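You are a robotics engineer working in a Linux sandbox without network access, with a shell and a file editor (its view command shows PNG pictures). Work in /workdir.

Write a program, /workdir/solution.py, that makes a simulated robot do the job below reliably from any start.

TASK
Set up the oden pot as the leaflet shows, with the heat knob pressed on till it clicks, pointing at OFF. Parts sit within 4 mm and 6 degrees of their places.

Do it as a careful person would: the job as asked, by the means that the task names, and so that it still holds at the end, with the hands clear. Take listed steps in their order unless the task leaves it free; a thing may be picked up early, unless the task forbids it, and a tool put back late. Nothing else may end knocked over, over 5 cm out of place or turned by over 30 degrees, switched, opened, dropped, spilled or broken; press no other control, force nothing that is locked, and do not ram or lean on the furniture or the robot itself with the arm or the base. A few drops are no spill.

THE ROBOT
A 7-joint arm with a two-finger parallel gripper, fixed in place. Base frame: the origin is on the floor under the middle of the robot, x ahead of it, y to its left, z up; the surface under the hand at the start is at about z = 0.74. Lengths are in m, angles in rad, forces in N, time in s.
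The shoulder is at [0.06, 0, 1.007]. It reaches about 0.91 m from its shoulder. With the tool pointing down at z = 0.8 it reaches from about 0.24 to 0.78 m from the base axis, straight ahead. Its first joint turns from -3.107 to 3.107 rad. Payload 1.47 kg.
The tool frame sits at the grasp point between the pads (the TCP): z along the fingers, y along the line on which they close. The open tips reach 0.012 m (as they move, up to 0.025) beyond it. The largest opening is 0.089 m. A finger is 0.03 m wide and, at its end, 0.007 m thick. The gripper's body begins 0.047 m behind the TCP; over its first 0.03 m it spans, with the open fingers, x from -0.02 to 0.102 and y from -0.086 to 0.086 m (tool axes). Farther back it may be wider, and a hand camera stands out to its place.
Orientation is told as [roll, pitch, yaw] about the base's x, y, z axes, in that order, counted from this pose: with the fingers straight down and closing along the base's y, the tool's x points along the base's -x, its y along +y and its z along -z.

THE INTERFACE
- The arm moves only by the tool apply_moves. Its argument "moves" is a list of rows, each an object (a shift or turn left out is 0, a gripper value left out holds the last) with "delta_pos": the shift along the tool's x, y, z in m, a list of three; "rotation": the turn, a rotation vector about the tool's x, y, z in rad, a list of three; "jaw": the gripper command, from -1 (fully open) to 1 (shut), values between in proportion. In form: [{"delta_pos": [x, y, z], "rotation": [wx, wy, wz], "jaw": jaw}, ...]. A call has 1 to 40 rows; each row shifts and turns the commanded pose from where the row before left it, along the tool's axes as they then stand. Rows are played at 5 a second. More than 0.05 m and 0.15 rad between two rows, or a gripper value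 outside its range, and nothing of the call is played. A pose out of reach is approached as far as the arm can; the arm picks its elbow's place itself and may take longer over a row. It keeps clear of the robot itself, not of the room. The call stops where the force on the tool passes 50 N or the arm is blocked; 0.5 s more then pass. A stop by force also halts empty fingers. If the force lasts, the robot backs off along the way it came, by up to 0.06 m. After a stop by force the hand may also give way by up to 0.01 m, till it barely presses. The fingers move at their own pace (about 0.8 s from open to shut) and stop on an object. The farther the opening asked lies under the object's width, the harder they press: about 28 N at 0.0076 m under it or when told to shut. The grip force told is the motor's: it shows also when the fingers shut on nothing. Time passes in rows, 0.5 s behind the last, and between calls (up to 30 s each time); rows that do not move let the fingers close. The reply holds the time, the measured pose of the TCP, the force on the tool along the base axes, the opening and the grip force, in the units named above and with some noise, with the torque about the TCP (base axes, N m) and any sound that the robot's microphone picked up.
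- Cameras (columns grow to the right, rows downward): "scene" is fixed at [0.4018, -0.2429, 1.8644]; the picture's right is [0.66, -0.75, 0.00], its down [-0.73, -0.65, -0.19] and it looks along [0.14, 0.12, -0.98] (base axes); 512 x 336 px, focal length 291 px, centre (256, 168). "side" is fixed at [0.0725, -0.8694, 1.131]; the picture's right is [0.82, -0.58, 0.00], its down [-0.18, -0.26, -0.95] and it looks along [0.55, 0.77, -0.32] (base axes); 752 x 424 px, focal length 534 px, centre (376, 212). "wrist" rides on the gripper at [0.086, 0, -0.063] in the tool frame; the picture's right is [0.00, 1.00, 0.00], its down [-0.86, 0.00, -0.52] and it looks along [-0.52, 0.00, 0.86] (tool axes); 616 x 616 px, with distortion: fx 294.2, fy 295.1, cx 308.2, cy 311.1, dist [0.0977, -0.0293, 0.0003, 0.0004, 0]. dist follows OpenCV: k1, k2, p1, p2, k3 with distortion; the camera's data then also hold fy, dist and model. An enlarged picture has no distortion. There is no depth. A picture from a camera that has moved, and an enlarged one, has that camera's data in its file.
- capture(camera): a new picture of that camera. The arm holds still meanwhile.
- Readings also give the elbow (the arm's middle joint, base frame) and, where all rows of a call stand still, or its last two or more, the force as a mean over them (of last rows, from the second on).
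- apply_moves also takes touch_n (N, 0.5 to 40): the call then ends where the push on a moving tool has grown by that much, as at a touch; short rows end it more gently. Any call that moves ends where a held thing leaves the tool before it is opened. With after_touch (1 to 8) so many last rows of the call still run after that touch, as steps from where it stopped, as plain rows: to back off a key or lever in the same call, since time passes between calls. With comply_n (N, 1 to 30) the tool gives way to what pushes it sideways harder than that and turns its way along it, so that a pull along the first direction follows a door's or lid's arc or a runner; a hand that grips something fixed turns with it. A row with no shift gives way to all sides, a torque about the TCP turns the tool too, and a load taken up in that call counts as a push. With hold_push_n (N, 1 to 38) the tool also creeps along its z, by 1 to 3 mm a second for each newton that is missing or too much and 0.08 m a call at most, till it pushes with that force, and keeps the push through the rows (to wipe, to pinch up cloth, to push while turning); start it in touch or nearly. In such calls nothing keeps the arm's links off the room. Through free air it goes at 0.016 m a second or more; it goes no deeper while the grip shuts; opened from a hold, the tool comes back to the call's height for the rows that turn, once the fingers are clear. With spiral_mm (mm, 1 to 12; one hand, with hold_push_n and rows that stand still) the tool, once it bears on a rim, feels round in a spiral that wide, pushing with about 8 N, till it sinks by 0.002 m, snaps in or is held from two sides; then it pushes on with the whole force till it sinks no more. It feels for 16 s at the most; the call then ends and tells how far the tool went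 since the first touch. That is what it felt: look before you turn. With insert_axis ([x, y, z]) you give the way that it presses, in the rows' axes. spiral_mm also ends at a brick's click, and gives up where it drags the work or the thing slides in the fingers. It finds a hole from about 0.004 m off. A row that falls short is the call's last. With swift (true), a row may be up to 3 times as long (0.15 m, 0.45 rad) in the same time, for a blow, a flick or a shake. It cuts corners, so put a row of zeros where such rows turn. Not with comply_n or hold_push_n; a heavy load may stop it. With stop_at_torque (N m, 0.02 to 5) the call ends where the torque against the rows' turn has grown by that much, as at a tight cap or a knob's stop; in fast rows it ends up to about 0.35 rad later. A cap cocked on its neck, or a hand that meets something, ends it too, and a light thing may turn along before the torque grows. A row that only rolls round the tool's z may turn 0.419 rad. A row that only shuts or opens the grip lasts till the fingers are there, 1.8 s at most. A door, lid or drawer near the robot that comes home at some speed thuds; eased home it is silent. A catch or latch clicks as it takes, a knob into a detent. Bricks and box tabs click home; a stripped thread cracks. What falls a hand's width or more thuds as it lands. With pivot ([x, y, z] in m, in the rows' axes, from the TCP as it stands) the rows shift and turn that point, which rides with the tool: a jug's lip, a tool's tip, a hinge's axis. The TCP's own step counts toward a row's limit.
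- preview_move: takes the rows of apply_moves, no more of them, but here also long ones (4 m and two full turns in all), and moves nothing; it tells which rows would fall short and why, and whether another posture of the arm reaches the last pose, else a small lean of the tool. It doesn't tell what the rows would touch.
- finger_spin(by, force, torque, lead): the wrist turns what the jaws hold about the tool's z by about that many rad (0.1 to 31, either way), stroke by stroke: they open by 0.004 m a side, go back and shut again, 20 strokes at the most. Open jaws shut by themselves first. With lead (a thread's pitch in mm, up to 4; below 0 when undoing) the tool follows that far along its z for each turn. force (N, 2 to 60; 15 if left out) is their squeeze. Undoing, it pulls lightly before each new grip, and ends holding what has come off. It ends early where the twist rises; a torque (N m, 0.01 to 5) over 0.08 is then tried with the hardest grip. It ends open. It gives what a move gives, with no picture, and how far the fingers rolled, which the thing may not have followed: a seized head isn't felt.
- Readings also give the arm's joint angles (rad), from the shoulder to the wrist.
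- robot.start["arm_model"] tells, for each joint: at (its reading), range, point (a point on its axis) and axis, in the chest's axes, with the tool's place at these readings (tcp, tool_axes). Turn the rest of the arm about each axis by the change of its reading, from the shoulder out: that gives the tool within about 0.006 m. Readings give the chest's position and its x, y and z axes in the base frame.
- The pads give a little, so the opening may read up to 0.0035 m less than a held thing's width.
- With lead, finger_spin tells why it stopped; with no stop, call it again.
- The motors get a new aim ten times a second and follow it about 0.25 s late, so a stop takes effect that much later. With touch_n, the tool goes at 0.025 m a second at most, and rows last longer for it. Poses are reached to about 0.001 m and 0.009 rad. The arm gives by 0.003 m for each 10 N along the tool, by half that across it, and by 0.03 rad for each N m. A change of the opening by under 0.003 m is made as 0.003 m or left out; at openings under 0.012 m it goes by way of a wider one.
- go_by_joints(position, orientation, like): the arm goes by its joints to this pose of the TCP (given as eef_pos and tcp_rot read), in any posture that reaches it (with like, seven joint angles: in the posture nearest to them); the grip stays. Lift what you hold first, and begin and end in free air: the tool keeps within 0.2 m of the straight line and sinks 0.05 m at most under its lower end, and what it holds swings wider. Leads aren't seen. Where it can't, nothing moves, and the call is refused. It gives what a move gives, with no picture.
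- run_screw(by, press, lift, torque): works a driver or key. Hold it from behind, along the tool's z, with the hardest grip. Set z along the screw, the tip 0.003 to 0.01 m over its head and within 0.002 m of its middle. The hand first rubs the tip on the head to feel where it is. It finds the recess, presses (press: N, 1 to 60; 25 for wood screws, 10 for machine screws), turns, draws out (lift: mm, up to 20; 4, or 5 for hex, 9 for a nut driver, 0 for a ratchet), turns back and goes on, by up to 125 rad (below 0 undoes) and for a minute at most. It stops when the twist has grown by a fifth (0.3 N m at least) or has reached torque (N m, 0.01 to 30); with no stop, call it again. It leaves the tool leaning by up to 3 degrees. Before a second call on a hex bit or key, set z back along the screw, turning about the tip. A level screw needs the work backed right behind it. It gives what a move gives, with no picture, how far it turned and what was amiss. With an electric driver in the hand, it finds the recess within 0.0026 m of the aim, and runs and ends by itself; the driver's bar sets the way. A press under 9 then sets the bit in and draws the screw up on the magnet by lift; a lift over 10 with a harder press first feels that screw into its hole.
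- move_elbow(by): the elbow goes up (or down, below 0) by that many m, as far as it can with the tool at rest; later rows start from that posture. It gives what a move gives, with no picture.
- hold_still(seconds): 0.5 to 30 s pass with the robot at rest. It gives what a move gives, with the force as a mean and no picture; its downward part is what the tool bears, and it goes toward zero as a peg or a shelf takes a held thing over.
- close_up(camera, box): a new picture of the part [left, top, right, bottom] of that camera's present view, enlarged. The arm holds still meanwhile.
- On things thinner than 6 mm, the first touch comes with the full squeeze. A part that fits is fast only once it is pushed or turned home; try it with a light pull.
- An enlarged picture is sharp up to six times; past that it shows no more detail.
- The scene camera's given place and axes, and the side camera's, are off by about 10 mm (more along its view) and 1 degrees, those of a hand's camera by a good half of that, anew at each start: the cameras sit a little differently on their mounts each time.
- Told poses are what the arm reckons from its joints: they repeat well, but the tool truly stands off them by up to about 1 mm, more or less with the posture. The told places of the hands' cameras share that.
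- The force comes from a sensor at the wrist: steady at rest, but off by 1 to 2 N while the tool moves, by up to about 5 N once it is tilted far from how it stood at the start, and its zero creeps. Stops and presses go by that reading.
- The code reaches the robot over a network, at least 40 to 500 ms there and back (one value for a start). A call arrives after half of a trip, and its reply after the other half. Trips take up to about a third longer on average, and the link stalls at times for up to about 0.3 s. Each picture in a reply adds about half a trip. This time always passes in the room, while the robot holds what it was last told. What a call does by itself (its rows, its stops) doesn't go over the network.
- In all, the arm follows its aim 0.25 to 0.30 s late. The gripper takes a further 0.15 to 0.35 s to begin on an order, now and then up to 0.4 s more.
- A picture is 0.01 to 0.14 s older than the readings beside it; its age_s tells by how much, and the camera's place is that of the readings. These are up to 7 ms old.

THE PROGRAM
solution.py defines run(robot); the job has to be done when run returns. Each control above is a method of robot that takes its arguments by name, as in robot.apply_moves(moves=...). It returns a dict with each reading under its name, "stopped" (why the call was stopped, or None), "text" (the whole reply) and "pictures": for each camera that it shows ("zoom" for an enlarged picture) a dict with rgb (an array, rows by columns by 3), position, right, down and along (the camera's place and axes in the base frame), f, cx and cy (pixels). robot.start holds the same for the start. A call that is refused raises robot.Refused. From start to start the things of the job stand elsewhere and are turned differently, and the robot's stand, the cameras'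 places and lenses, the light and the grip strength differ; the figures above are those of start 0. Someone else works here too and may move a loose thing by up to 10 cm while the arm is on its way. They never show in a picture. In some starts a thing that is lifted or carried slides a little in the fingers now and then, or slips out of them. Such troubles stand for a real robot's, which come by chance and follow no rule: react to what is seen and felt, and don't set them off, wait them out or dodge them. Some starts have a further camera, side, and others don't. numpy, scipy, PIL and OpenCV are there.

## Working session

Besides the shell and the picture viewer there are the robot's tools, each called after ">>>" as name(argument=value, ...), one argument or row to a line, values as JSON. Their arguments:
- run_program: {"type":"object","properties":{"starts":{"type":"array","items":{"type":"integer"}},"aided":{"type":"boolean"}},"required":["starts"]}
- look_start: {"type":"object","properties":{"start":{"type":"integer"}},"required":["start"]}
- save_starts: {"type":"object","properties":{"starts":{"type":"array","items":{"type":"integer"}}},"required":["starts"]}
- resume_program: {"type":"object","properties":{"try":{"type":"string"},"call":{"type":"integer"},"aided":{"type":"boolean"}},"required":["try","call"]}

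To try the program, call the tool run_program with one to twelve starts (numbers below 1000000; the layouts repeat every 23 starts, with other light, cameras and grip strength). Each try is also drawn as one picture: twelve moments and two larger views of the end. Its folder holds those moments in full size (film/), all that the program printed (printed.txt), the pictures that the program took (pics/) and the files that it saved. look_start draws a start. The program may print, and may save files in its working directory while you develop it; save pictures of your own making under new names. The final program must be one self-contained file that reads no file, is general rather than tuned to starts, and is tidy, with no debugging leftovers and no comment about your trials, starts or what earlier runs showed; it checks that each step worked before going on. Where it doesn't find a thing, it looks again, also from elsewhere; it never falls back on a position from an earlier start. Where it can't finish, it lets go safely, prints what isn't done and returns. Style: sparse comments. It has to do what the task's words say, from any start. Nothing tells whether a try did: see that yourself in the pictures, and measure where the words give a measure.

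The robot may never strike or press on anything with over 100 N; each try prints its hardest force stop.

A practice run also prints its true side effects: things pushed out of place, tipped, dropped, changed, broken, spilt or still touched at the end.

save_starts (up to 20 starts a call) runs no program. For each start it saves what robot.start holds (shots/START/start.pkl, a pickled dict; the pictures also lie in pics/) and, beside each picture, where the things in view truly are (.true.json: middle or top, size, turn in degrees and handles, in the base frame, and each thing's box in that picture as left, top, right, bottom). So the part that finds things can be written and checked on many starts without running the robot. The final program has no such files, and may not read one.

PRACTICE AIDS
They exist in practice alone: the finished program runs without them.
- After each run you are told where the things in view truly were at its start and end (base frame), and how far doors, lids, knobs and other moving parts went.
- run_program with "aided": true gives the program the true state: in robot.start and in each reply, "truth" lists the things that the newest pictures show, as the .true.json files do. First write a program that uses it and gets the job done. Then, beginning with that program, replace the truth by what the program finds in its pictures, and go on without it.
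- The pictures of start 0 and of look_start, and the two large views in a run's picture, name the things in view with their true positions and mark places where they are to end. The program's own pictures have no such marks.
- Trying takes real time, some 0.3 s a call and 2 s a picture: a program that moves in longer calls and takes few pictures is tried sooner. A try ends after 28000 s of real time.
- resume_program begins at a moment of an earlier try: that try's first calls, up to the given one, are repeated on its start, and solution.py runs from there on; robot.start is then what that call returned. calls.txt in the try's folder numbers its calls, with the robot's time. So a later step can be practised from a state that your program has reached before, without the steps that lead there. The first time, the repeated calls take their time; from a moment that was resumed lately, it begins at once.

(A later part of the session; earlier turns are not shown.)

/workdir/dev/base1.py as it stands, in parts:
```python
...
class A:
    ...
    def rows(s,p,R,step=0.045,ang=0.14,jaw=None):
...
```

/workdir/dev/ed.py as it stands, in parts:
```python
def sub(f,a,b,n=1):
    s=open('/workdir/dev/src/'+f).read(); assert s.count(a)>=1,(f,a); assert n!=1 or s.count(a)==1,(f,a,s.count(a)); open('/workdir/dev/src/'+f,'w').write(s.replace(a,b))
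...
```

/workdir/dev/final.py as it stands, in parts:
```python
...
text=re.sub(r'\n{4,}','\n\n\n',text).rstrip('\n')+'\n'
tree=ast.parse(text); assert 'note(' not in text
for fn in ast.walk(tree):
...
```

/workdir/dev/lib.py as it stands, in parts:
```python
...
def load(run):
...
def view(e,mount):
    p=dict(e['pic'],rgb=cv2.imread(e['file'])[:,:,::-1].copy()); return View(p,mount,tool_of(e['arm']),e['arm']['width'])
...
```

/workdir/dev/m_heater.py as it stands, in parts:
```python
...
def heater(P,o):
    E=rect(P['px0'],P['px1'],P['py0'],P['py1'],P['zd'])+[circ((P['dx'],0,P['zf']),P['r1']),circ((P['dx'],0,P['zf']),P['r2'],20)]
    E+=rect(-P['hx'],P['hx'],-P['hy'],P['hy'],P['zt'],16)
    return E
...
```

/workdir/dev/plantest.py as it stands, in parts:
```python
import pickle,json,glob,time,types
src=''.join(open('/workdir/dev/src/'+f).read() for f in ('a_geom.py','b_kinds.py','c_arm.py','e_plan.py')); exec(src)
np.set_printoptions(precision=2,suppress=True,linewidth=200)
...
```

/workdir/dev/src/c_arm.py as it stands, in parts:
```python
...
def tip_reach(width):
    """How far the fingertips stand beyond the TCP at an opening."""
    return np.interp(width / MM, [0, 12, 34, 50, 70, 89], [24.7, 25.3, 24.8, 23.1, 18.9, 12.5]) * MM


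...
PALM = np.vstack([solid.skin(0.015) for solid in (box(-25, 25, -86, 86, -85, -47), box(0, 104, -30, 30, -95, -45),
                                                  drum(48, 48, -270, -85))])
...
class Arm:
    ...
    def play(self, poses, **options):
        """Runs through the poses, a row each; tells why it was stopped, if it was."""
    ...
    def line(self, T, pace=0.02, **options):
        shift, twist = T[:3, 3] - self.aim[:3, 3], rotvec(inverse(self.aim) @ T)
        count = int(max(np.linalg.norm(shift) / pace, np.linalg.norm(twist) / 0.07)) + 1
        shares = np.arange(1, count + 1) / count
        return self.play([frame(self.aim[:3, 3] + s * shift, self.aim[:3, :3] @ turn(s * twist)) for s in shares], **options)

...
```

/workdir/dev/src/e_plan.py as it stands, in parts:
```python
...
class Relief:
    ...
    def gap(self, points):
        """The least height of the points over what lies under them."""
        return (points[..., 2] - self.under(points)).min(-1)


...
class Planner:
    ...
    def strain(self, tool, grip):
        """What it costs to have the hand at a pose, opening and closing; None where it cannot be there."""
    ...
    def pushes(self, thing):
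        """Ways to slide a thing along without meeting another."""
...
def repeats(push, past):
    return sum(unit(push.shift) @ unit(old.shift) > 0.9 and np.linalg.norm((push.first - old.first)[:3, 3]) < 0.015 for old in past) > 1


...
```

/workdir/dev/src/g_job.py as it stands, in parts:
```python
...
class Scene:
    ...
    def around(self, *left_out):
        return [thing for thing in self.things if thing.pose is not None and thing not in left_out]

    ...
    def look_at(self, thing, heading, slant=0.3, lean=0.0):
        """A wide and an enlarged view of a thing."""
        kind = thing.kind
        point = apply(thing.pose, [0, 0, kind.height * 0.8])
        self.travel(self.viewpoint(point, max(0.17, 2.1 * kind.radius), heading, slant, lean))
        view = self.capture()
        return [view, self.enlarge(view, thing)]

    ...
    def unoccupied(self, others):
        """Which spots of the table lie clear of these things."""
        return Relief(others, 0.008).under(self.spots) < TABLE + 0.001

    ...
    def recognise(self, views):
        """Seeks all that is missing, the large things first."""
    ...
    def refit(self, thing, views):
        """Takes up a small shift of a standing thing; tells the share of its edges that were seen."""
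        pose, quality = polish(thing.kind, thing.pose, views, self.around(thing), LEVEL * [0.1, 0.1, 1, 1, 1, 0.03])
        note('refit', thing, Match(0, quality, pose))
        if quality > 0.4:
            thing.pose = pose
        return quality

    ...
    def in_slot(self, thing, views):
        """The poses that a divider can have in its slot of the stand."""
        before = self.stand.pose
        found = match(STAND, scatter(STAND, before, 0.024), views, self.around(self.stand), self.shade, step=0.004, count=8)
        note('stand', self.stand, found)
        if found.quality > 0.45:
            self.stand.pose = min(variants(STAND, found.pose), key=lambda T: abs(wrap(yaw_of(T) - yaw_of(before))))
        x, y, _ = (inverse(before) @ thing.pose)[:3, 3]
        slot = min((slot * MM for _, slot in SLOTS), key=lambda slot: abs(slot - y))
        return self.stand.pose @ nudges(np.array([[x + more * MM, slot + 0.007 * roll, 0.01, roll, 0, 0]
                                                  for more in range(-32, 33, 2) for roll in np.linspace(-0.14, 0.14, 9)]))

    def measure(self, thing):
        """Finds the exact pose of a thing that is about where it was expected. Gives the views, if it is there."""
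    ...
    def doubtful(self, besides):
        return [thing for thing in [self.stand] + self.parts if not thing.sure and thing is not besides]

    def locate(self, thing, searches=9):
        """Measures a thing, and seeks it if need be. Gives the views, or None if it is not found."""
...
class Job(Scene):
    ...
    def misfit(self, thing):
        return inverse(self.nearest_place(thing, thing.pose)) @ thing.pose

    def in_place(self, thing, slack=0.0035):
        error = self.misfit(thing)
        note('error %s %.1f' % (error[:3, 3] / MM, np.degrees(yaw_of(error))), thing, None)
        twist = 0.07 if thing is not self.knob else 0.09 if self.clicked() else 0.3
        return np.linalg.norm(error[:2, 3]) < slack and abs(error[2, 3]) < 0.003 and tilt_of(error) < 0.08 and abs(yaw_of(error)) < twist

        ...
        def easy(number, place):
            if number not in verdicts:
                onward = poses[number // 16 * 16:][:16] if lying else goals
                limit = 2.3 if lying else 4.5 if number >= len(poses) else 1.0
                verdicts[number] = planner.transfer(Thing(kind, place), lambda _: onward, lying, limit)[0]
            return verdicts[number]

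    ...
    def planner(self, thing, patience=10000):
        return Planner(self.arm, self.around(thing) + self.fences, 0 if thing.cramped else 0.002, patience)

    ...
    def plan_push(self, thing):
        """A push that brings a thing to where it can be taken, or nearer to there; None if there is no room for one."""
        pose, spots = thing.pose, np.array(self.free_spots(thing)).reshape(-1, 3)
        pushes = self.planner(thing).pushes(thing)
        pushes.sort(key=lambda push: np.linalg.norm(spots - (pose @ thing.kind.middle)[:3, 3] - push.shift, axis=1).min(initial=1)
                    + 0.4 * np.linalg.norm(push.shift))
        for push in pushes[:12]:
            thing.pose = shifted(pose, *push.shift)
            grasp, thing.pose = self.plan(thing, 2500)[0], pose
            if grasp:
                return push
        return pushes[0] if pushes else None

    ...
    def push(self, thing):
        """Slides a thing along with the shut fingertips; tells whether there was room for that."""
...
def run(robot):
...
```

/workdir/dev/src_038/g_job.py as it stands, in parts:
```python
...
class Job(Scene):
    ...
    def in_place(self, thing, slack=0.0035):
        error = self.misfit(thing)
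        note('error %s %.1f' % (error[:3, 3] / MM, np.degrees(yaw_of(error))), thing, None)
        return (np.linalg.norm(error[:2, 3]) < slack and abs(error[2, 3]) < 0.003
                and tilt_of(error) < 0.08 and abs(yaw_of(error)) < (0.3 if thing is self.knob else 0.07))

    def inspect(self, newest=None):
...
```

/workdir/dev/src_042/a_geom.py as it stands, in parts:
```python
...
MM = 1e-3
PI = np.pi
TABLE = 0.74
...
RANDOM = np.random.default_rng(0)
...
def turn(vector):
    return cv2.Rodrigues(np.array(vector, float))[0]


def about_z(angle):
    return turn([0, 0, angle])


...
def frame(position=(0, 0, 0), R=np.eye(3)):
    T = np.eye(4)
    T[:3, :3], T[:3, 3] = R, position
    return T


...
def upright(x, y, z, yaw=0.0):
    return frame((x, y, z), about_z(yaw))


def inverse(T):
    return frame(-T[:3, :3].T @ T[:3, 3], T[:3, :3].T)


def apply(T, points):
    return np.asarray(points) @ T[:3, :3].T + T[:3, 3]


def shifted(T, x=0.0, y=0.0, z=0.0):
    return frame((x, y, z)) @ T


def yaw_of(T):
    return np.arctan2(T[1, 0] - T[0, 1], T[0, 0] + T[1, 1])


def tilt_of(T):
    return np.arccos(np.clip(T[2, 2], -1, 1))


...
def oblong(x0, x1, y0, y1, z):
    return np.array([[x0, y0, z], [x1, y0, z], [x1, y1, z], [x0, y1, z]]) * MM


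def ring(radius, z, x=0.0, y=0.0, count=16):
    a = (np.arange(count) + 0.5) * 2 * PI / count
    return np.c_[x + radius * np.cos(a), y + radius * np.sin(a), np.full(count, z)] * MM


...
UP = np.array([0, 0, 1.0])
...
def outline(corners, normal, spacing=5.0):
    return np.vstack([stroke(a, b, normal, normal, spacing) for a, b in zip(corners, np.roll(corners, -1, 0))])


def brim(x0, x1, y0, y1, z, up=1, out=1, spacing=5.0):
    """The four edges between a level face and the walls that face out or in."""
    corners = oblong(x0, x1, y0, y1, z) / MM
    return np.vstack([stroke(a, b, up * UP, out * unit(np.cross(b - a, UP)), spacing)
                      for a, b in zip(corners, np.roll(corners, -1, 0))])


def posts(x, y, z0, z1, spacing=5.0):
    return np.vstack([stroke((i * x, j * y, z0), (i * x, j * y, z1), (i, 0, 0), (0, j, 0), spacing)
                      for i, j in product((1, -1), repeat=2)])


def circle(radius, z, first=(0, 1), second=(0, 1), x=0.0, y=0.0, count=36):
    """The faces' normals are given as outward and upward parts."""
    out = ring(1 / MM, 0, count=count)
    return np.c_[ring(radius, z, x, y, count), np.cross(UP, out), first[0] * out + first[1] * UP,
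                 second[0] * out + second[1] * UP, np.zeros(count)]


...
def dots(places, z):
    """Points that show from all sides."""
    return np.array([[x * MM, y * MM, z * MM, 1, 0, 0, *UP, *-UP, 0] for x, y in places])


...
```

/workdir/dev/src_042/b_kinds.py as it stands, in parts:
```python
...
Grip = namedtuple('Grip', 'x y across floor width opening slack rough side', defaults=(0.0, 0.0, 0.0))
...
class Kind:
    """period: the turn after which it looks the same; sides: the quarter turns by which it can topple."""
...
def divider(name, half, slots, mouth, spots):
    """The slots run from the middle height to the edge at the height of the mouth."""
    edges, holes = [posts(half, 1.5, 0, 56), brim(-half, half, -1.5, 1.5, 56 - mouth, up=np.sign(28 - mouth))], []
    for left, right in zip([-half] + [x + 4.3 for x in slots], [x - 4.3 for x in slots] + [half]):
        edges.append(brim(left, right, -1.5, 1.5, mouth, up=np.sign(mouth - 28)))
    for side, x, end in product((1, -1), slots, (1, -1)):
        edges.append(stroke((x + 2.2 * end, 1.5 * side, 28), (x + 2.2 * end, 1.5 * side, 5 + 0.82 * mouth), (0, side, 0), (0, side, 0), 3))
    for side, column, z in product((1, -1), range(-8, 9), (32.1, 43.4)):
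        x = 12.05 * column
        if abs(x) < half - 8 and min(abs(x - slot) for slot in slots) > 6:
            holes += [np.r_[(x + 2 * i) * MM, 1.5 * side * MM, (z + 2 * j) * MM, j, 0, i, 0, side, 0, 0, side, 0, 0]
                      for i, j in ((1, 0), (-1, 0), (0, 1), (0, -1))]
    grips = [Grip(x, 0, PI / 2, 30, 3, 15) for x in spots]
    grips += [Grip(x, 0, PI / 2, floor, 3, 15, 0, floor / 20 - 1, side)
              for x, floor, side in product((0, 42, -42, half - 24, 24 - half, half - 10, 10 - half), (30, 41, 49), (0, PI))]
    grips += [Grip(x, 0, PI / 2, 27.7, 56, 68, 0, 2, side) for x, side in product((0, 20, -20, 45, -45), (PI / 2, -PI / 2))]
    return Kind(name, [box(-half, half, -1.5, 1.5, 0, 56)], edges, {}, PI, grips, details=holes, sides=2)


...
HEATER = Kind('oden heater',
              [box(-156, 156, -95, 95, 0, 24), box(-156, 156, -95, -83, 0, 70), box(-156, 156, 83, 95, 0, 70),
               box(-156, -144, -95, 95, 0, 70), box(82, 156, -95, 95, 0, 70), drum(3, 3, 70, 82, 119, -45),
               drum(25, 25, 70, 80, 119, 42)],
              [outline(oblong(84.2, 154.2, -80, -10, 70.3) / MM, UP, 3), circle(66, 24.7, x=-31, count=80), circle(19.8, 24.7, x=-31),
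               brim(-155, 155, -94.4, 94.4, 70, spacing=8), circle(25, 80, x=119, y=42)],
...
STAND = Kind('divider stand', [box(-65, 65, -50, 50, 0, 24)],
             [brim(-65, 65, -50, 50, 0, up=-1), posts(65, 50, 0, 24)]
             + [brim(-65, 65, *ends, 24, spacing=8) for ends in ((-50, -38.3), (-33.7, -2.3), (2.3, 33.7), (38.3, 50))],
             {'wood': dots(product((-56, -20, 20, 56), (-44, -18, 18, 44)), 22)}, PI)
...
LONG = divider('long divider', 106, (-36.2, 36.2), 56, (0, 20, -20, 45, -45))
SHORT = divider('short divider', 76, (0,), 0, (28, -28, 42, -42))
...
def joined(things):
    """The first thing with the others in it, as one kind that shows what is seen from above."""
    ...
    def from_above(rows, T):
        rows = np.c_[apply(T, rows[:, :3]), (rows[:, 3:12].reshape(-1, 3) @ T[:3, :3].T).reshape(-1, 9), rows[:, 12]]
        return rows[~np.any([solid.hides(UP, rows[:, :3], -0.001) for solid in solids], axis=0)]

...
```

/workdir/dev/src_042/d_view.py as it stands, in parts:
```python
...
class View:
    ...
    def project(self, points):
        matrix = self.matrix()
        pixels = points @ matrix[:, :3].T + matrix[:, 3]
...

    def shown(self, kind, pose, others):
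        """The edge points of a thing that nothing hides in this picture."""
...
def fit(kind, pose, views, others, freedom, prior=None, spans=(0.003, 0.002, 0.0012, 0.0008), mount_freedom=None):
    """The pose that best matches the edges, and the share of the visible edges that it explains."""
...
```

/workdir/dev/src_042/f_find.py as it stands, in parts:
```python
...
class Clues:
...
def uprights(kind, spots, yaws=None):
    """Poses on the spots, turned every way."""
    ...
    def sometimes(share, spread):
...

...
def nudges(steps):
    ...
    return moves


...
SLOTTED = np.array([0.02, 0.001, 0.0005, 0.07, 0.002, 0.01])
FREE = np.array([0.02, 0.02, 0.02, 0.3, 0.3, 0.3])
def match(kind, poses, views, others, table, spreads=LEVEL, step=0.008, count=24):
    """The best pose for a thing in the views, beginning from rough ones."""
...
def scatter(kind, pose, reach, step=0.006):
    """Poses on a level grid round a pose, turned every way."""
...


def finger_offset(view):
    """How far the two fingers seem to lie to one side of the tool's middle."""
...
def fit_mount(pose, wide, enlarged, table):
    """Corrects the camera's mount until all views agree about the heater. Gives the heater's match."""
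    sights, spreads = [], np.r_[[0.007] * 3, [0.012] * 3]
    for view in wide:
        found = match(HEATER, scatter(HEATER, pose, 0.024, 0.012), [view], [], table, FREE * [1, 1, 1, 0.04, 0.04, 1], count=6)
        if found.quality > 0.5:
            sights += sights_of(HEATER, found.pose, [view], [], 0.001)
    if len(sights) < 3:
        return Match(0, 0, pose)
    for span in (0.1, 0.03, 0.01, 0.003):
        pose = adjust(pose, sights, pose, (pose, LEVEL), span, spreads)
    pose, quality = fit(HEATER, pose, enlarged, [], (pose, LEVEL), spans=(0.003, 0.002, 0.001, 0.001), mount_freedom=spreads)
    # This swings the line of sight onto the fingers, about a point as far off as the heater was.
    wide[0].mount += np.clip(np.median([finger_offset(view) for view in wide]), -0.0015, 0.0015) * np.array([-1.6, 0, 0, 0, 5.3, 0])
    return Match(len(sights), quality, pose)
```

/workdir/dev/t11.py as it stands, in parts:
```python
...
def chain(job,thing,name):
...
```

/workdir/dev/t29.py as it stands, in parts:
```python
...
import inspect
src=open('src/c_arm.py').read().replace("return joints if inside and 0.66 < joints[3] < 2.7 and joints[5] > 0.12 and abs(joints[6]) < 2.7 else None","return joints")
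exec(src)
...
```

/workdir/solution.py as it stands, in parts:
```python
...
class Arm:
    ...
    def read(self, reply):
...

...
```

```bash
cd /workdir/dev; cp /workdir/solution.py sol_048.py; cat > wrap.py <<'E'
import tokenize,io,ast,sys
LIMIT=120
def wrap_once(text):
    lines=text.split('\n'); stack=[]; cands={}
    toks=[t for t in tokenize.generate_tokens(io.StringIO(text).readline)]
    for i,t in enumerate(toks):
        row,col=t.start; prev=toks[i-1]
        if len(lines[row-1] if row<=len(lines) else '')>LIMIT and stack and prev.end[0]==row and t.type not in (tokenize.NL,tokenize.COMMENT) and t.string not in ')]}':
            kind=None
            if prev.string==',' and not stack[-1][2]: kind=0
            elif t.string=='for': kind=-3 if not stack[-1][3] else -1
            elif t.string in('if','else','and','or'): kind=0 if not stack[-1][3] or t.string=='if' else 2
            elif t.string in('+','-','|','&') and col>prev.end[1] and prev.string not in (',','in','if','else','=','*','/','<','>'): kind=3
            if kind is not None: cands.setdefault(row,[]).append((col,len(stack),kind,stack[-1][1]+1))
        if t.type==tokenize.OP and t.string in '([{': stack.append([row,col,False,False])
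        elif t.type==tokenize.OP and t.string in ')]}': stack.pop()
        elif stack and t.string in('for','lambda'): stack[-1][2]=stack[-1][3]=True
        elif stack and t.string=='in': stack[-1][2]=False
    for row in sorted(cands):
        l=lines[row-1]
        ok=[c for c in cands[row] if c[0]-1<=LIMIT and c[3]+len(l)-c[0]<=LIMIT and c[0]-c[3]>12 and c[1]<=min(d[1] for d in cands[row])+0]
        if not ok: continue
        col,_,_,ind=min(ok,key=lambda c:(c[1],c[2],abs(c[0]-0.72*len(l))))
        lines[row-1:row]=[l[:col].rstrip(),' '*ind+l[col:]]
        return '\n'.join(lines)
def wrap(text):
    while True:
        t=wrap_once(text)
        if t is None: return text
        text=t
if __name__=='__main__':
    a=open('sol_048.py').read(); b=wrap(a); assert ast.dump(ast.parse(a))==ast.dump(ast.parse(b))
    open('w.py','w').write(b)
E
python wrap.py; diff sol_048.py w.py | grep "^>" | cut -c3-; echo; awk 'length>120 {print NR": "$0}' w.py
```

```text
        edges.append(stroke((x + 2.2 * end, 1.5 * side, 28), (x + 2.2 * end, 1.5 * side, 5 + 0.82 * mouth),
                            (0, side, 0), (0, side, 0), 3))
              for x, floor, side in product((0, 42, -42, half - 24, 24 - half, half - 10, 10 - half),
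                                            (30, 41, 49), (0, PI))]
    grips += [Grip(x, 0, PI / 2, 27.7, 56, 68, 0, 2, side)
              for x, side in product((0, 20, -20, 45, -45), (PI / 2, -PI / 2))]
    board, middle = dots(product((-49, 20, 49), (-76, -40, 0, 40, 76)),
                         12), dots(ring(9 / MM, 0, -16.3 / MM, 39.3 / MM, 5)[:, :2], 10)
    paint = {'wood': board,
             'cool': middle} if pierced else {'wood': np.vstack([board, middle, middle * np.r_[-1, -1, np.ones(11)]])}
              [outline(oblong(84.2, 154.2, -80, -10, 70.3) / MM, UP, 3), circle(66, 24.7, x=-31, count=80),
               circle(19.8, 24.7, x=-31),
              {'brown': dots([*product((-150, -75, 0, 75, 150), (-89, 89)), (-150, -30), (-150, 30), (95, 3), (145, 3)],
                             70),
               'white': dots(product((100, 138), (-64, -45, -26)), 70), 'grey': circle(42, 24.7, x=-31, count=8)},
              2 * PI)
               {'white': outline([(135, 204, 260), (3, 204, 6), (3, -204, 6), (135, -204, 260)], (-0.87, 0, 0.5), 40)},
               2 * PI)
            [circle(15.6, 19.2, (1, 0.3)), circle(17, 0, (1, 0), (0, -1)), flank(17, 17, 0, 11, 3),
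             circle(4, 0, (0, -1), (0, -1), count=16),
            brim(-110, 110, -80, 80, 0, up=-1, spacing=12),
            brim(-107.2, 107.2, -77.2, 77.2, 3.5, up=0, out=-1, spacing=12)],
           {'grey': dots(product((-100, -35, 35, 100), (-70, 0, 70)), 66)}, PI,
           [Grip(0, y, PI / 2, 48, 3, 25) for y in (78.6, -78.6)])
RACK = Kind('loaded stand',
            STAND.solids + [box(-kind.radius / MM, kind.radius / MM, y - 1.5, y + 1.5, 10, 66) for kind, y in SLOTS],
              [brim(-28, 28, -28, 28, 33, spacing=3), brim(-25.3, 25.3, -2, 2, 57, spacing=3),
               brim(-27, 27, -27, 27, 0, up=-1),
               *[Grip(0, 0, across, floor, 56, 84, 0.3, 0.5, side)
                 for across in (0, PI / 2) for floor, side in ((8, 0), (32, PI))]],
              [circle(24.5, 125, (1, 0)), circle(21.5, 125), circle(24.9, 118, (1, 0), (1, 0)),
               circle(24.9, 100, (1, 0), (1, 0)),
MUSTARD = Kind('mustard pot',
               [drum(19, 23.2, 0, 14), drum(23.2, 23.2, 14, 40), drum(21, 18, 40, 46), drum(5, 6, 46, 55)],
    solids = [Solid(apply(T, solid.first), apply(T, solid.second))
              for T, thing in zip(places, things) for solid in thing.kind.solids]
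    return Kind(kind.name, solids, [from_above(thing.kind.edges, T) for T, thing in zip(places, things)],
                paint, kind.period)
        return self.play([frame(self.aim[:3, 3] + s * shift, self.aim[:3, :3] @ turn(s * twist)) for s in shares],
                         **options)
        merit = ((middle >= left)
                 & (middle > right)) * middle / (middle + 1) * np.exp(-(steps / reach) ** 2) * (abs(steps) <= reach)
            slopes = np.c_[planes, np.cross(apply(to_axes, local), planes), -sight.planes,
                           np.cross(sight.planes, local)]
    hits = [(abs(miss) < 1.5 * noise) & (sight.contrast > 0.3)
            for sight in sights for miss, noise, _ in [misses(sight, pose)]]
        cells = np.clip(np.round((points[..., :2] - self.ORIGIN) / self.CELL).astype(int),
                        0, np.array(self.SHAPE[::-1]) - 1)
        return 0.03 * abs(joints[6]) ** 3 + 4 * max(joints[3] - 2.7,
                                                    0) + 0.3 * (self.roomy.gap(apply(tool, self.fingers[grip])) < 0.001)
                flats, middle, shift = [about_z(angle + twist)
                                        for twist in np.arange(4) * PI / 2], points.mean(0), length * way
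                shoves = (self.shove(thing, outline, middle + offset * aside, shift, flat)
                          for offset, flat in product((0, 0.01, -0.01), flats))
    return sum(unit(push.shift) @ unit(old.shift) > 0.9 and np.linalg.norm((push.first - old.first)[:3, 3]) < 0.015
               for old in past) > 1
        outside = ((np.maximum(np.float32(low) - shade,
                               shade - np.float32(high)) / np.float32([0.1, 0.03, 0.25])).max(2)
        rays = (np.c_[columns.ravel(), rows.ravel(),
                      np.ones(rows.size)] @ np.linalg.inv(view.lens).T).astype(np.float32)
                ends = view.project(apply(pose, shown[:, None, :3]
                                          + np.array([[-0.003], [0.003]]) * shown[:, None, 3:6]))
        self.gaps = np.dstack([cv2.convertScaleAbs(cv2.distanceTransform((~mask).astype(np.uint8), cv2.DIST_L2, 3),
                                                   alpha=3)
        return matrices, x, y, column, row, depth, seen & (depth < self.depth[row // self.COARSE, column // self.COARSE]
                                                           + 0.004)
        *_, column, row, _, seen = self.locate(np.c_[spots, np.tile(dots([(0, 0)], 0)[0, 3:], (len(spots), 1))],
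                                               np.eye(4)[None])
    return np.concatenate([sum(0.5 * clue.colour_score(kind, part) + clue.edge_score(kind, part, slack, count)
                               for clue in clues)
    marks = np.einsum('nij,mj->nmi', poses[order, :3],
                      [[kind.radius / 2, 0, 0, 1], [0, 0, kind.height, 1]]).reshape(-1, 6)
        found = match(HEATER, scatter(HEATER, pose, 0.024, 0.012), [view], [], table,
                      FREE * [1, 1, 1, 0.04, 0.04, 1], count=6)
    pose, quality = fit(HEATER, pose, enlarged, [], (pose, LEVEL), spans=(0.003, 0.002, 0.001, 0.001),
                        mount_freedom=spreads)
    wide[0].mount += np.clip(np.median([finger_offset(view) for view in wide]), -0.0015,
                             0.0015) * np.array([-1.6, 0, 0, 0, 5.3, 0])
            if self.arm.width < 0.4 * self.grasp.grip.width * MM or 'left the tool' in (self.arm.reply['stopped']
                                                                                        or ''):
            first, last = [state if state[2] >= height
                           else to_polar(arm.within_reach(from_polar(np.r_[state[:2], height, state[3:]])))
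                middle[1:1] = [np.r_[0.6, state[1:3], state[3:5] / 2, state[5]]
                               for state in (first, last) if state[0] > 0.63]
        options = product((0, 0.05, 0.1, 0.16, 0.24), (0, 0.1, -0.1, 0.2, -0.2, 0.3, 0.45, 0.6, 0.75, 0.9),
                          (1, 0.5, 0), (0, 0.25))
        radius, height, lean, azimuths = ((0.5, 0.44, 0.45, (0.6, -0.1, -0.8)),
                                          (0.6, 0.38, 0.6, (-0.9, -0.45, 0.1, 0.5)),
            steps = [[x, y * MM, 0.01, roll, 0, 0]
                     for x in np.arange(-0.04, 0.041, 0.004) for _, y in SLOTS for roll in (-0.07, 0, 0.07)]
            return match(kind, self.stand.pose @ nudges(np.array(steps)), views, others,
                         self.shade, SLOTTED, step=0.003)
        return match(kind, uprights(kind, self.spots[self.unoccupied(others)], yaws),
                     views, others, self.shade, step=step)
        near = (thing.last @ kind.middle)[:2, 3] + RANDOM.normal(size=(160000, 2)) * RANDOM.choice([0.03, 0.07, 0.14],
                                                                                                   (160000, 1))
            found = match(joined(pot), scatter(HEATER, self.heater.pose, 0.108, 0.012), views[:1],
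                          self.around(*pot), self.shade, step=0.012)
        found = match(STAND, scatter(STAND, before, 0.024), views, self.around(self.stand),
                      self.shade, step=0.004, count=8)
                                                  for more in range(-32, 33, 2)
                                                  for roll in np.linspace(-0.14, 0.14, 9)]))
            views = self.look_at(thing, heading) + (self.look_at(thing, heading, 0.1, 0.6)
                                                    if kind in (LONG, SHORT) else [])
            poses = scatter(kind, upright(*pose[:2, 3], TABLE, yaw_of(pose)),
                            0.012) if standing else self.in_slot(thing, views)
        found = match(kind, pose @ kind.middle @ shakes @ inverse(kind.middle), views[1::2],
                      others, self.shade, FREE, 0.004, 12)
        if not thing.sure and not all([self.measure(other)
                                       for other in self.doubtful(thing) if other.pose is not None]):
        return sum(len(view.shown(thing.kind, thing.pose, self.around(thing)))
                   for view in near) > 0.3 * len(thing.kind.edges)
            pan = pan @ upright(*shares * (inverse(pan) @ self.pan.pose)[:2, 3], 0,
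                                shares[1] * yaw_of(self.misfit(self.pan)))
                part.placed = self.refit(part, views) > 0.3 and self.in_place(part, 0.0024 if latest
                                                                              or part is self.pierced else 0.0033)
            costs = 4 * np.linalg.norm(tools[:, :3, 3] - grasp.tool[:3, 3],
                                       axis=1) - (tools[:, :3, :3] * grasp.tool[:3, :3]).sum((1, 2)) / 4
        pushes.sort(key=lambda push: np.linalg.norm(spots - (pose @ thing.kind.middle)[:3, 3] - push.shift,
                                                    axis=1).min(initial=1)
            return np.linalg.norm(apply(thing.pose, thing.kind.skin)[:, :2] - part.pose[:2, 3],
                                  axis=1).min() - part.kind.radius
        near = [part for part in self.around(thing, *self.dividers)
                if part in self.pending() and distance(part) < part.kind.height + 0.02]
            arm.line(shifted(arm.aim, *(push.last - push.first)[:3, 3]), pace=0.005, **{'hold_push_n': 4}
                     if push.drag else {'touch_n': 10})
        return frame(tool[:3, 3],
                     about_z(wrap(yaw_of(tool @ inverse(grasp.tool))) * bool(kind.period)) @ grasp.tool[:3, :3])
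            tool = frame(arm.pose[:3, 3] + UP * (tip_reach(grip.width * MM) - tip_reach(arm.width) + 0.0005),
                         tool[:3, :3])
        raise Trouble('the fingers met something on the way' if blocked
                      else 'the fingers did not close on it as they should')
                arm.play([arm.aim] * 5, hold_push_n=14 if wedged else 6, spiral_mm=4,
                         insert_axis=(-arm.aim[2, :3]).tolist())
        guide, limit = (self.pan, 0.0017) if thing in self.dividers else (thing, 0.0009
                                                                          if thing is self.pan else 0.0013)

330:               {'copper': np.vstack([dots(product((-20, 20), repeat=2), z) for z in (6, 25)] + [dots([(-18, 0), (0, 0), (18, 0)], 48)])}, PI,
379:         return np.any([(local @ solid.planes[:, :3].T + solid.planes[:, 3] < margin).all(1) for solid in self.kind.solids], axis=0)
699:             cv2.fillConvexPoly(mask, cv2.convexHull(np.round((corners[:, :2] - self.ORIGIN) / self.CELL).astype(np.int32)), 1)
748:         tilts = np.arange(5) / 10 if not rough else [0.0] if pinch else np.arange(-16, 17) / 10 if fallen else np.arange(11) / 10
792:             if T[2, 2] > 0.05 or self.roomy.gap(apply(T, PALM)) < 0.005 or self.tight.gap(apply(T, self.fingers[grip])) < 0.001:
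804:         """The best grasp and the place among those given that it can bring the thing to; limit bounds the taking's cost."""
835:                 found += islice((push for push in chain(drags, shoves) if push and not repeats(push, thing.past_pushes)), 1)
996:     turns = Rotation.from_euler('xyz', np.c_[roll, sometimes(0.3, 0.25), yaws]) * Rotation.from_rotvec(np.outer(spin, UP))
1035:     moves[..., :3, :3] = Rotation.from_rotvec(steps[..., 3:].reshape(-1, 3)).as_matrix().reshape(moves[..., :3, :3].shape)
1150:         self.knob, self.pan, *self.dividers, self.basket, self.pierced, self.plain, self.warmer, self.mustard = self.parts
1408:         """Measures the heater anew, and the part that guides the next ones; tells whether they were where they had been."""
1573:         return np.linalg.norm(error[:2, 3]) < slack and abs(error[2, 3]) < 0.003 and tilt_of(error) < 0.08 and abs(yaw_of(error)) < twist
1652:                 if verdicts.get(number, True) and planner.strain(tools[number], grasp.grip) is not None and easy(number, candidates[number]):
1804:             fits = [(*fit(thing.kind, shifted(before, z=-drop), [view], [], freedom, before, (0.003, 0.002, 0.0012, 0.0008, 0.0005)), drop)
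```

```bash
cd /workdir/dev; cp -r src src_048; cat > e1.py <<'E'
from ed import *
B,C,D,P,F,G='b_kinds.py','c_arm.py','d_view.py','e_plan.py','f_find.py','g_job.py'
sub(B,"""    grips += [Grip(x, 0, PI / 2, floor, 3, 15, 0, floor / 20 - 1, side)
              for x, floor, side in product((0, 42, -42, half - 24, 24 - half, half - 10, 10 - half), (30, 41, 49), (0, PI))]
""","""    pinches = (0, 42, -42, half - 24, 24 - half, half - 10, 10 - half)
    grips += [Grip(x, 0, PI / 2, floor, 3, 15, 0, floor / 20 - 1, side)
              for x, floor, side in product(pinches, (30, 41, 49), (0, PI))]
""")
sub(B,"""    board, middle = dots(product((-49, 20, 49), (-76, -40, 0, 40, 76)), 12), dots(ring(9 / MM, 0, -16.3 / MM, 39.3 / MM, 5)[:, :2], 10)
    if pierced:
        edges.append(circle(27, 14, x=-16.3, y=39.3, count=60))
    paint = {'wood': board, 'cool': middle} if pierced else {'wood': np.vstack([board, middle, middle * np.r_[-1, -1, np.ones(11)]])}
""","""    board = dots(product((-49, 20, 49), (-76, -40, 0, 40, 76)), 12)
    hole = dots(ring(9 / MM, 0, -16.3 / MM, 39.3 / MM, 5)[:, :2], 10)
    if pierced:
        edges.append(circle(27, 14, x=-16.3, y=39.3, count=60))
        paint = {'wood': board, 'cool': hole}
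    else:
        paint = {'wood': np.vstack([board, hole, hole * np.r_[-1, -1, np.ones(11)]])}
""")
sub(B,"""              [outline(oblong(84.2, 154.2, -80, -10, 70.3) / MM, UP, 3), circle(66, 24.7, x=-31, count=80), circle(19.8, 24.7, x=-31),
               brim(-155, 155, -94.4, 94.4, 70, spacing=8), circle(25, 80, x=119, y=42)],
              {'brown': dots([*product((-150, -75, 0, 75, 150), (-89, 89)), (-150, -30), (-150, 30), (95, 3), (145, 3)], 70),
""","""              [outline(oblong(84.2, 154.2, -80, -10, 70.3) / MM, UP, 3), circle(66, 24.7, x=-31, count=80),
               circle(19.8, 24.7, x=-31), brim(-155, 155, -94.4, 94.4, 70, spacing=8), circle(25, 80, x=119, y=42)],
              {'brown': dots([*product((-150, -75, 0, 75, 150), (-89, 89)),
                              (-150, -30), (-150, 30), (95, 3), (145, 3)], 70),
""")
sub(B,"""              [brim(-28, 28, -28, 28, 33, spacing=3), brim(-25.3, 25.3, -2, 2, 57, spacing=3), brim(-27, 27, -27, 27, 0, up=-1),
               posts(27, 27, 0, 32), posts(25.3, 2, 35, 57)],
              {'copper': np.vstack([dots(product((-20, 20), repeat=2), z) for z in (6, 25)] + [dots([(-18, 0), (0, 0), (18, 0)], 48)])}, PI,
""","""              [brim(-28, 28, -28, 28, 33, spacing=3), brim(-25.3, 25.3, -2, 2, 57, spacing=3),
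               brim(-27, 27, -27, 27, 0, up=-1), posts(27, 27, 0, 32), posts(25.3, 2, 35, 57)],
              {'copper': np.vstack([dots(product((-20, 20), repeat=2), z) for z in (6, 25)]
                                   + [dots([(-18, 0), (0, 0), (18, 0)], 48)])}, PI,
""")
sub(B,"""circle(24.9, 118, (1, 0), (1, 0)), circle(24.9, 100, (1, 0), (1, 0)),
               circle(24.5, 0,""","""circle(24.9, 118, (1, 0), (1, 0)),
               circle(24.9, 100, (1, 0), (1, 0)), circle(24.5, 0,""")
sub(B,"""        return np.any([(local @ solid.planes[:, :3].T + solid.planes[:, 3] < margin).all(1) for solid in self.kind.solids], axis=0)
""","""        return np.any([(local @ solid.planes[:, :3].T + solid.planes[:, 3] < margin).all(1)
                       for solid in self.kind.solids], axis=0)
""")
sub(B,"""    return Kind(kind.name, solids, [from_above(thing.kind.edges, T) for T, thing in zip(places, things)], paint, kind.period)
""","""    edges = [from_above(thing.kind.edges, T) for T, thing in zip(places, things)]
    return Kind(kind.name, solids, edges, paint, kind.period)
""")
sub(C,"""        return self.play([frame(self.aim[:3, 3] + s * shift, self.aim[:3, :3] @ turn(s * twist)) for s in shares], **options)
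""","""        poses = [frame(self.aim[:3, 3] + s * shift, self.aim[:3, :3] @ turn(s * twist)) for s in shares]
        return self.play(poses, **options)
""")
sub(D,"""        merit = ((middle >= left) & (middle > right)) * middle / (middle + 1) * np.exp(-(steps / reach) ** 2) * (abs(steps) <= reach)
""","""        peaks = (middle >= left) & (middle > right)
        merit = peaks * middle / (middle + 1) * np.exp(-(steps / reach) ** 2) * (abs(steps) <= reach)
""")
sub(P,"""            cv2.fillConvexPoly(mask, cv2.convexHull(np.round((corners[:, :2] - self.ORIGIN) / self.CELL).astype(np.int32)), 1)
""","""            cells = np.round((corners[:, :2] - self.ORIGIN) / self.CELL).astype(np.int32)
            cv2.fillConvexPoly(mask, cv2.convexHull(cells), 1)
""")
sub(P,"""        cells = np.clip(np.round((points[..., :2] - self.ORIGIN) / self.CELL).astype(int), 0, np.array(self.SHAPE[::-1]) - 1)
""","""        cells = np.round((points[..., :2] - self.ORIGIN) / self.CELL).astype(int)
        cells = cells.clip(0, np.array(self.SHAPE[::-1]) - 1)
""")
sub(P,"""        tilts = np.arange(5) / 10 if not rough else [0.0] if pinch else np.arange(-16, 17) / 10 if fallen else np.arange(11) / 10
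""","""        tilts = np.array(range(5) if not rough else [0] if pinch else range(-16, 17) if fallen else range(11)) / 10
""")
sub(P,"""            if T[2, 2] > 0.05 or self.roomy.gap(apply(T, PALM)) < 0.005 or self.tight.gap(apply(T, self.fingers[grip])) < 0.001:
""","""            if (T[2, 2] > 0.05 or self.roomy.gap(apply(T, PALM)) < 0.005
                    or self.tight.gap(apply(T, self.fingers[grip])) < 0.001):
""")
sub(P,"""        return 0.03 * abs(joints[6]) ** 3 + 4 * max(joints[3] - 2.7, 0) + 0.3 * (self.roomy.gap(apply(tool, self.fingers[grip])) < 0.001)
""","""        narrow = self.roomy.gap(apply(tool, self.fingers[grip])) < 0.001
        return 0.03 * abs(joints[6]) ** 3 + 4 * max(joints[3] - 2.7, 0) + 0.3 * narrow
""")
sub(P,"The best grasp and the place among those given that it can bring the thing to; limit bounds the taking's cost.","The best grasp and the given place that it can bring the thing to; limit bounds the taking's cost.")
sub(P,"""                flats, middle, shift = [about_z(angle + twist) for twist in np.arange(4) * PI / 2], points.mean(0), length * way
""","""                flats = [about_z(angle + twist) for twist in np.arange(4) * PI / 2]
                middle, shift = points.mean(0), length * way
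""")
sub(P,"""                found += islice((push for push in chain(drags, shoves) if push and not repeats(push, thing.past_pushes)), 1)
""","""                fresh = (push for push in chain(drags, shoves) if push and not repeats(push, thing.past_pushes))
                found += islice(fresh, 1)
""")
sub(F,"""        outside = ((np.maximum(np.float32(low) - shade, shade - np.float32(high)) / np.float32([0.1, 0.03, 0.25])).max(2)
""","""        scale = np.float32([0.1, 0.03, 0.25])
        outside = ((np.maximum(np.float32(low) - shade, shade - np.float32(high)) / scale).max(2)
""")
sub(F,"""        rays = (np.c_[columns.ravel(), rows.ravel(), np.ones(rows.size)] @ np.linalg.inv(view.lens).T).astype(np.float32)
""","""        pixels = np.c_[columns.ravel(), rows.ravel(), np.ones(rows.size)]
        rays = (pixels @ np.linalg.inv(view.lens).T).astype(np.float32)
""")
sub(F,"""                ends = view.project(apply(pose, shown[:, None, :3] + np.array([[-0.003], [0.003]]) * shown[:, None, 3:6]))
                cv2.polylines(edges, list(ends.round()""","""                ends = shown[:, None, :3] + np.array([[-0.003], [0.003]]) * shown[:, None, 3:6]
                cv2.polylines(edges, list(view.project(apply(pose, ends)).round()""")
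sub(F,"""        self.gaps = np.dstack([cv2.convertScaleAbs(cv2.distanceTransform((~mask).astype(np.uint8), cv2.DIST_L2, 3), alpha=3)
                               for mask in near])
""","""        gaps = [cv2.distanceTransform((~mask).astype(np.uint8), cv2.DIST_L2, 3) for mask in near]
        self.gaps = np.dstack([cv2.convertScaleAbs(gap, alpha=3) for gap in gaps])
""")
sub(F,"""        return matrices, x, y, column, row, depth, seen & (depth < self.depth[row // self.COARSE, column // self.COARSE] + 0.004)
""","""        seen &= depth < self.depth[row // self.COARSE, column // self.COARSE] + 0.004
        return matrices, x, y, column, row, depth, seen
""")
sub(F,"""        *_, column, row, _, seen = self.locate(np.c_[spots, np.tile(dots([(0, 0)], 0)[0, 3:], (len(spots), 1))], np.eye(4)[None])
""","""        points = np.c_[spots, np.tile(dots([(0, 0)], 0)[0, 3:], (len(spots), 1))]
        *_, column, row, _, seen = self.locate(points, np.eye(4)[None])
""")
sub(F,"""    turns = Rotation.from_euler('xyz', np.c_[roll, sometimes(0.3, 0.25), yaws]) * Rotation.from_rotvec(np.outer(spin, UP))
    poses[:, :3, :3] = turns.as_matrix()
""","""    turns = Rotation.from_euler('xyz', np.c_[roll, sometimes(0.3, 0.25), yaws])
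    poses[:, :3, :3] = (turns * Rotation.from_rotvec(np.outer(spin, UP))).as_matrix()
""")
sub(F,"""    marks = np.einsum('nij,mj->nmi', poses[order, :3], [[kind.radius / 2, 0, 0, 1], [0, 0, kind.height, 1]]).reshape(-1, 6)
""","""    marks = [[kind.radius / 2, 0, 0, 1], [0, 0, kind.height, 1]]
    marks = np.einsum('nij,mj->nmi', poses[order, :3], marks).reshape(-1, 6)
""")
sub(F,"""    moves[..., :3, :3] = Rotation.from_rotvec(steps[..., 3:].reshape(-1, 3)).as_matrix().reshape(moves[..., :3, :3].shape)
""","""    turns = Rotation.from_rotvec(steps[..., 3:].reshape(-1, 3))
    moves[..., :3, :3] = turns.as_matrix().reshape(moves[..., :3, :3].shape)
""")
sub(F,"""    # This swings the line of sight onto the fingers, about a point as far off as the heater was.
    wide[0].mount += np.clip(np.median([finger_offset(view) for view in wide]), -0.0015, 0.0015) * np.array([-1.6, 0, 0, 0, 5.3, 0])
""","""    offset = np.clip(np.median([finger_offset(view) for view in wide]), -0.0015, 0.0015)
    # This swings the line of sight onto the fingers, about a point as far off as the heater was.
    wide[0].mount += offset * np.array([-1.6, 0, 0, 0, 5.3, 0])
""")
sub(G,"""        self.knob, self.pan, *self.dividers, self.basket, self.pierced, self.plain, self.warmer, self.mustard = self.parts
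""","""        self.knob, self.pan, *self.dividers, self.basket = self.parts[:6]
        self.pierced, self.plain, self.warmer, self.mustard = self.parts[6:]
""")
sub(G,"""            if self.arm.width < 0.4 * self.grasp.grip.width * MM or 'left the tool' in (self.arm.reply['stopped'] or ''):
""","""            gone = 'left the tool' in (self.arm.reply['stopped'] or '')
            if gone or self.arm.width < 0.4 * self.grasp.grip.width * MM:
""")
sub(G,"""        radius, height, lean, azimuths = ((0.5, 0.44, 0.45, (0.6, -0.1, -0.8)), (0.6, 0.38, 0.6, (-0.9, -0.45, 0.1, 0.5)),
""","""        radius, height, lean, azimuths = ((0.5, 0.44, 0.45, (0.6, -0.1, -0.8)),
                                          (0.6, 0.38, 0.6, (-0.9, -0.45, 0.1, 0.5)),
""")
sub(G,"""            return match(kind, self.stand.pose @ nudges(np.array(steps)), views, others, self.shade, SLOTTED, step=0.003)
""","""            poses = self.stand.pose @ nudges(np.array(steps))
            return match(kind, poses, views, others, self.shade, SLOTTED, step=0.003)
""")
sub(G,"""        return match(kind, uprights(kind, self.spots[self.unoccupied(others)], yaws), views, others, self.shade, step=step)
""","""        poses = uprights(kind, self.spots[self.unoccupied(others)], yaws)
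        return match(kind, poses, views, others, self.shade, step=step)
""")
sub(G,"""        near = (thing.last @ kind.middle)[:2, 3] + RANDOM.normal(size=(160000, 2)) * RANDOM.choice([0.03, 0.07, 0.14], (160000, 1))
""","""        offsets = RANDOM.normal(size=(160000, 2)) * RANDOM.choice([0.03, 0.07, 0.14], (160000, 1))
        near = (thing.last @ kind.middle)[:2, 3] + offsets
""")
sub(G,"Measures the heater anew, and the part that guides the next ones; tells whether they were where they had been.","Measures the heater anew, and the part that guides the next ones; tells whether they were found.")
sub(G,"""            found = match(joined(pot), scatter(HEATER, self.heater.pose, 0.108, 0.012), views[:1], self.around(*pot), self.shade, step=0.012)
""","""            poses = scatter(HEATER, self.heater.pose, 0.108, 0.012)
            found = match(joined(pot), poses, views[:1], self.around(*pot), self.shade, step=0.012)
""")
sub(G,"""        found = match(STAND, scatter(STAND, before, 0.024), views, self.around(self.stand), self.shade, step=0.004, count=8)
""","""        poses = scatter(STAND, before, 0.024)
        found = match(STAND, poses, views, self.around(self.stand), self.shade, step=0.004, count=8)
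""")
sub(G,"""        return self.stand.pose @ nudges(np.array([[x + more * MM, slot + 0.007 * roll, 0.01, roll, 0, 0]
                                                  for more in range(-32, 33, 2) for roll in np.linspace(-0.14, 0.14, 9)]))
""","""        steps = [[x + more * MM, slot + 0.007 * roll, 0.01, roll, 0, 0]
                 for more in range(-32, 33, 2) for roll in np.linspace(-0.14, 0.14, 9)]
        return self.stand.pose @ nudges(np.array(steps))
""")
sub(G,"""            views = self.look_at(thing, heading) + (self.look_at(thing, heading, 0.1, 0.6) if kind in (LONG, SHORT) else [])
            poses = scatter(kind, upright(*pose[:2, 3], TABLE, yaw_of(pose)), 0.012) if standing else self.in_slot(thing, views)
""","""            views = self.look_at(thing, heading)
            if kind in (LONG, SHORT):
                views += self.look_at(thing, heading, 0.1, 0.6)
            level = upright(*pose[:2, 3], TABLE, yaw_of(pose))
            poses = scatter(kind, level, 0.012) if standing else self.in_slot(thing, views)
""")
sub(G,"""        found = match(kind, pose @ kind.middle @ shakes @ inverse(kind.middle), views[1::2], others, self.shade, FREE, 0.004, 12)
""","""        poses = pose @ kind.middle @ shakes @ inverse(kind.middle)
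        found = match(kind, poses, views[1::2], others, self.shade, FREE, 0.004, 12)
""")
sub(G,"""        if not thing.sure and not all([self.measure(other) for other in self.doubtful(thing) if other.pose is not None]):
            self.recognise(views)
""","""        if not thing.sure:
            measured = [self.measure(other) for other in self.doubtful(thing) if other.pose is not None]
            if not all(measured):
                self.recognise(views)
""")
sub(G,"""        return sum(len(view.shown(thing.kind, thing.pose, self.around(thing))) for view in near) > 0.3 * len(thing.kind.edges)
""","""        shown = sum(len(view.shown(thing.kind, thing.pose, self.around(thing))) for view in near)
        return shown > 0.3 * len(thing.kind.edges)
""")
sub(G,"""            pan = pan @ upright(*shares * (inverse(pan) @ self.pan.pose)[:2, 3], 0, shares[1] * yaw_of(self.misfit(self.pan)))
""","""            offset, twist = (inverse(pan) @ self.pan.pose)[:2, 3], yaw_of(self.misfit(self.pan))
            pan = pan @ upright(*(shares * offset), 0, shares[1] * twist)
""")
sub(G,"""        return np.linalg.norm(error[:2, 3]) < slack and abs(error[2, 3]) < 0.003 and tilt_of(error) < 0.08 and abs(yaw_of(error)) < twist
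""","""        return (np.linalg.norm(error[:2, 3]) < slack and abs(error[2, 3]) < 0.003
                and tilt_of(error) < 0.08 and abs(yaw_of(error)) < twist)
""")
sub(G,"""                part.placed = self.refit(part, views) > 0.3 and self.in_place(part, 0.0024 if latest or part is self.pierced else 0.0033)
""","""                slack = 0.0024 if latest or part is self.pierced else 0.0033
                part.placed = self.refit(part, views) > 0.3 and self.in_place(part, slack)
""")
sub(G,"""            costs = 4 * np.linalg.norm(tools[:, :3, 3] - grasp.tool[:3, 3], axis=1) - (tools[:, :3, :3] * grasp.tool[:3, :3]).sum((1, 2)) / 4
            for number in np.argsort(costs):
                if verdicts.get(number, True) and planner.strain(tools[number], grasp.grip) is not None and easy(number, candidates[number]):
""","""            distances = np.linalg.norm(tools[:, :3, 3] - grasp.tool[:3, 3], axis=1)
            likeness = (tools[:, :3, :3] * grasp.tool[:3, :3]).sum((1, 2))
            for number in np.argsort(4 * distances - likeness / 4):
                if (verdicts.get(number, True) and planner.strain(tools[number], grasp.grip) is not None
                        and easy(number, candidates[number])):
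""")
sub(G,"""        pushes = self.planner(thing).pushes(thing)
        pushes.sort(key=lambda push: np.linalg.norm(spots - (pose @ thing.kind.middle)[:3, 3] - push.shift, axis=1).min(initial=1)
""","""        pushes, middle = self.planner(thing).pushes(thing), (pose @ thing.kind.middle)[:3, 3]
        pushes.sort(key=lambda push: np.linalg.norm(spots - middle - push.shift, axis=1).min(initial=1)
""")
sub(G,"""            return np.linalg.norm(apply(thing.pose, thing.kind.skin)[:, :2] - part.pose[:2, 3], axis=1).min() - part.kind.radius

""","""            return np.linalg.norm(points - part.pose[:2, 3], axis=1).min() - part.kind.radius

        points = apply(thing.pose, thing.kind.skin)[:, :2]
""")
sub(G,"""            arm.line(shifted(arm.aim, *(push.last - push.first)[:3, 3]), pace=0.005, **{'hold_push_n': 4} if push.drag else {'touch_n': 10})
""","""            guard = {'hold_push_n': 4} if push.drag else {'touch_n': 10}
            arm.line(shifted(arm.aim, *(push.last - push.first)[:3, 3]), pace=0.005, **guard)
""")
sub(G,"""        return frame(tool[:3, 3], about_z(wrap(yaw_of(tool @ inverse(grasp.tool))) * bool(kind.period)) @ grasp.tool[:3, :3])
""","""        twist = wrap(yaw_of(tool @ inverse(grasp.tool))) * bool(kind.period)
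        return frame(tool[:3, 3], about_z(twist) @ grasp.tool[:3, :3])
""")
sub(G,"""            tool = frame(arm.pose[:3, 3] + UP * (tip_reach(grip.width * MM) - tip_reach(arm.width) + 0.0005), tool[:3, :3])
""","""            rise = tip_reach(grip.width * MM) - tip_reach(arm.width) + 0.0005
            tool = frame(arm.pose[:3, 3] + rise * UP, tool[:3, :3])
""")
sub(G,"'the fingers met something on the way' if blocked else 'the fingers did not close on it as they should'","'the fingers met something on the way' if blocked else 'the fingers did not close on it')".rstrip(')'))
sub(G,"""            fits = [(*fit(thing.kind, shifted(before, z=-drop), [view], [], freedom, before, (0.003, 0.002, 0.0012, 0.0008, 0.0005)), drop)
""","""            spans = (0.003, 0.002, 0.0012, 0.0008, 0.0005)
            fits = [(*fit(thing.kind, shifted(before, z=-drop), [view], [], freedom, before, spans), drop)
""")
sub(G,"""        guide, limit = (self.pan, 0.0017) if thing in self.dividers else (thing, 0.0009 if thing is self.pan else 0.0013)
""","""        guide = self.pan if thing in self.dividers else thing
        limit = 0.0017 if guide is not thing else 0.0009 if thing is self.pan else 0.0013
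""")
E
python e1.py; sed -i "s/^tree=ast.parse(text)/from wrap import wrap; before=ast.dump(ast.parse(text)); text=wrap(text); assert before==ast.dump(ast.parse(text))\n&/" final.py; python final.py w.py; awk 'length>120 {print NR": "$0}' w.py; grep -n "def \w*(" w.py | wc -l
```

```text
2032 lines; longest 120 over 130: 0 over 120: 0
183
```

```bash
cd /workdir/dev; cat > replay.py <<'E'
import pickle,sys,glob,os,cv2,numpy as np,hashlib,json,io,contextlib
def go(src,run):
    d='/workdir/runs/'+run; L=pickle.load(open(d+'/log.pkl','rb'))
    F=sorted([f for f in glob.glob(d+'/pics/*.png') if not os.path.basename(f).startswith('000')],key=lambda f:int(os.path.basename(f).split('_')[0]))
    P=[e for e in L if 'pic' in e]
    for e,f in zip(P,F[-len(P):]): e['file']=f
    class End(BaseException): pass
    calls=[]
    class R:
        start=pickle.load(open('/workdir/shots/%d/start.pkl'%(int(run.split('start')[1])%23),'rb'))
        class Refused(Exception): pass
        def __getattr__(s,name):
            def call(**k):
                if len(calls)>=len(L): raise End
                j=s.__dict__.get('i',0)
                while j<len(L) and L[j]['call']!=name: j+=1
                if j>=len(L) or j-s.__dict__.get('i',0)>3: raise End
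                s.i=j+1; e=dict(L[j],text=''); calls.append((name,k))
                if 'pic' in e: e['pictures']={e['cam']:dict(e['pic'],rgb=cv2.imread(e['file'])[:,:,::-1].copy())}
                return e
            return call
    g={}; exec(compile(open(src).read(),src,'exec'),g); out=io.StringIO()
    try:
        with contextlib.redirect_stdout(out): g['run'](R())
    except End: pass
    return len(calls),len(L),hashlib.md5(json.dumps(calls,default=float).encode()).hexdigest()[:8],out.getvalue()[:150]
print(sys.argv[1:],go(*sys.argv[1:]))
E
grep -c TROUBLE ../runs/039*/dev.txt | tr '\n' ' '; nproc; for r in 039_start291 039_start294 039_start297 039_start298; do for s in sol_048.py w.py; do OMP_NUM_THREADS=1 OPENBLAS_NUM_THREADS=1 python replay.py $s $r & done; wait; done
```

```text
../runs/039_start283/dev.txt:0 ../runs/039_start290/dev.txt:0 ../runs/039_start291/dev.txt:0 ../runs/039_start292/dev.txt:0 ../runs/039_start293/dev.txt:1 ../runs/039_start294/dev.txt:0 ../runs/039_start295/dev.txt:0 ../runs/039_start296/dev.txt:1 ../runs/039_start297/dev.txt:0 ../runs/039_start298/dev.txt:0 ../runs/039_start299/dev.txt:0 ../runs/039_start300/dev.txt:1 2
['sol_048.py', '039_start291'] (435, 436, 'ae3081b4', '')
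['w.py', '039_start291'] (435, 436, 'ae3081b4', '')
['w.py', '039_start294'] (447, 468, '95887bb7', '')
['sol_048.py', '039_start294'] (447, 468, '95887bb7', '')
['w.py', '039_start297'] (443, 444, '7cb5e7db', '')
['sol_048.py', '039_start297'] (443, 444, '7cb5e7db', '')
['sol_048.py', '039_start298'] (352, 475, '1ecac00c', 'plain lid, to be tried again: the arm could not unwind\nplain lid, to be tried again: the arm could not unwind\nplain lid, to be tried again: the arm co')
['w.py', '039_start298'] (352, 475, '1ecac00c', 'plain lid, to be tried again: the arm could not unwind\nplain lid, to be tried again: the arm could not unwind\nplain lid, to be tried again: the arm co')
```

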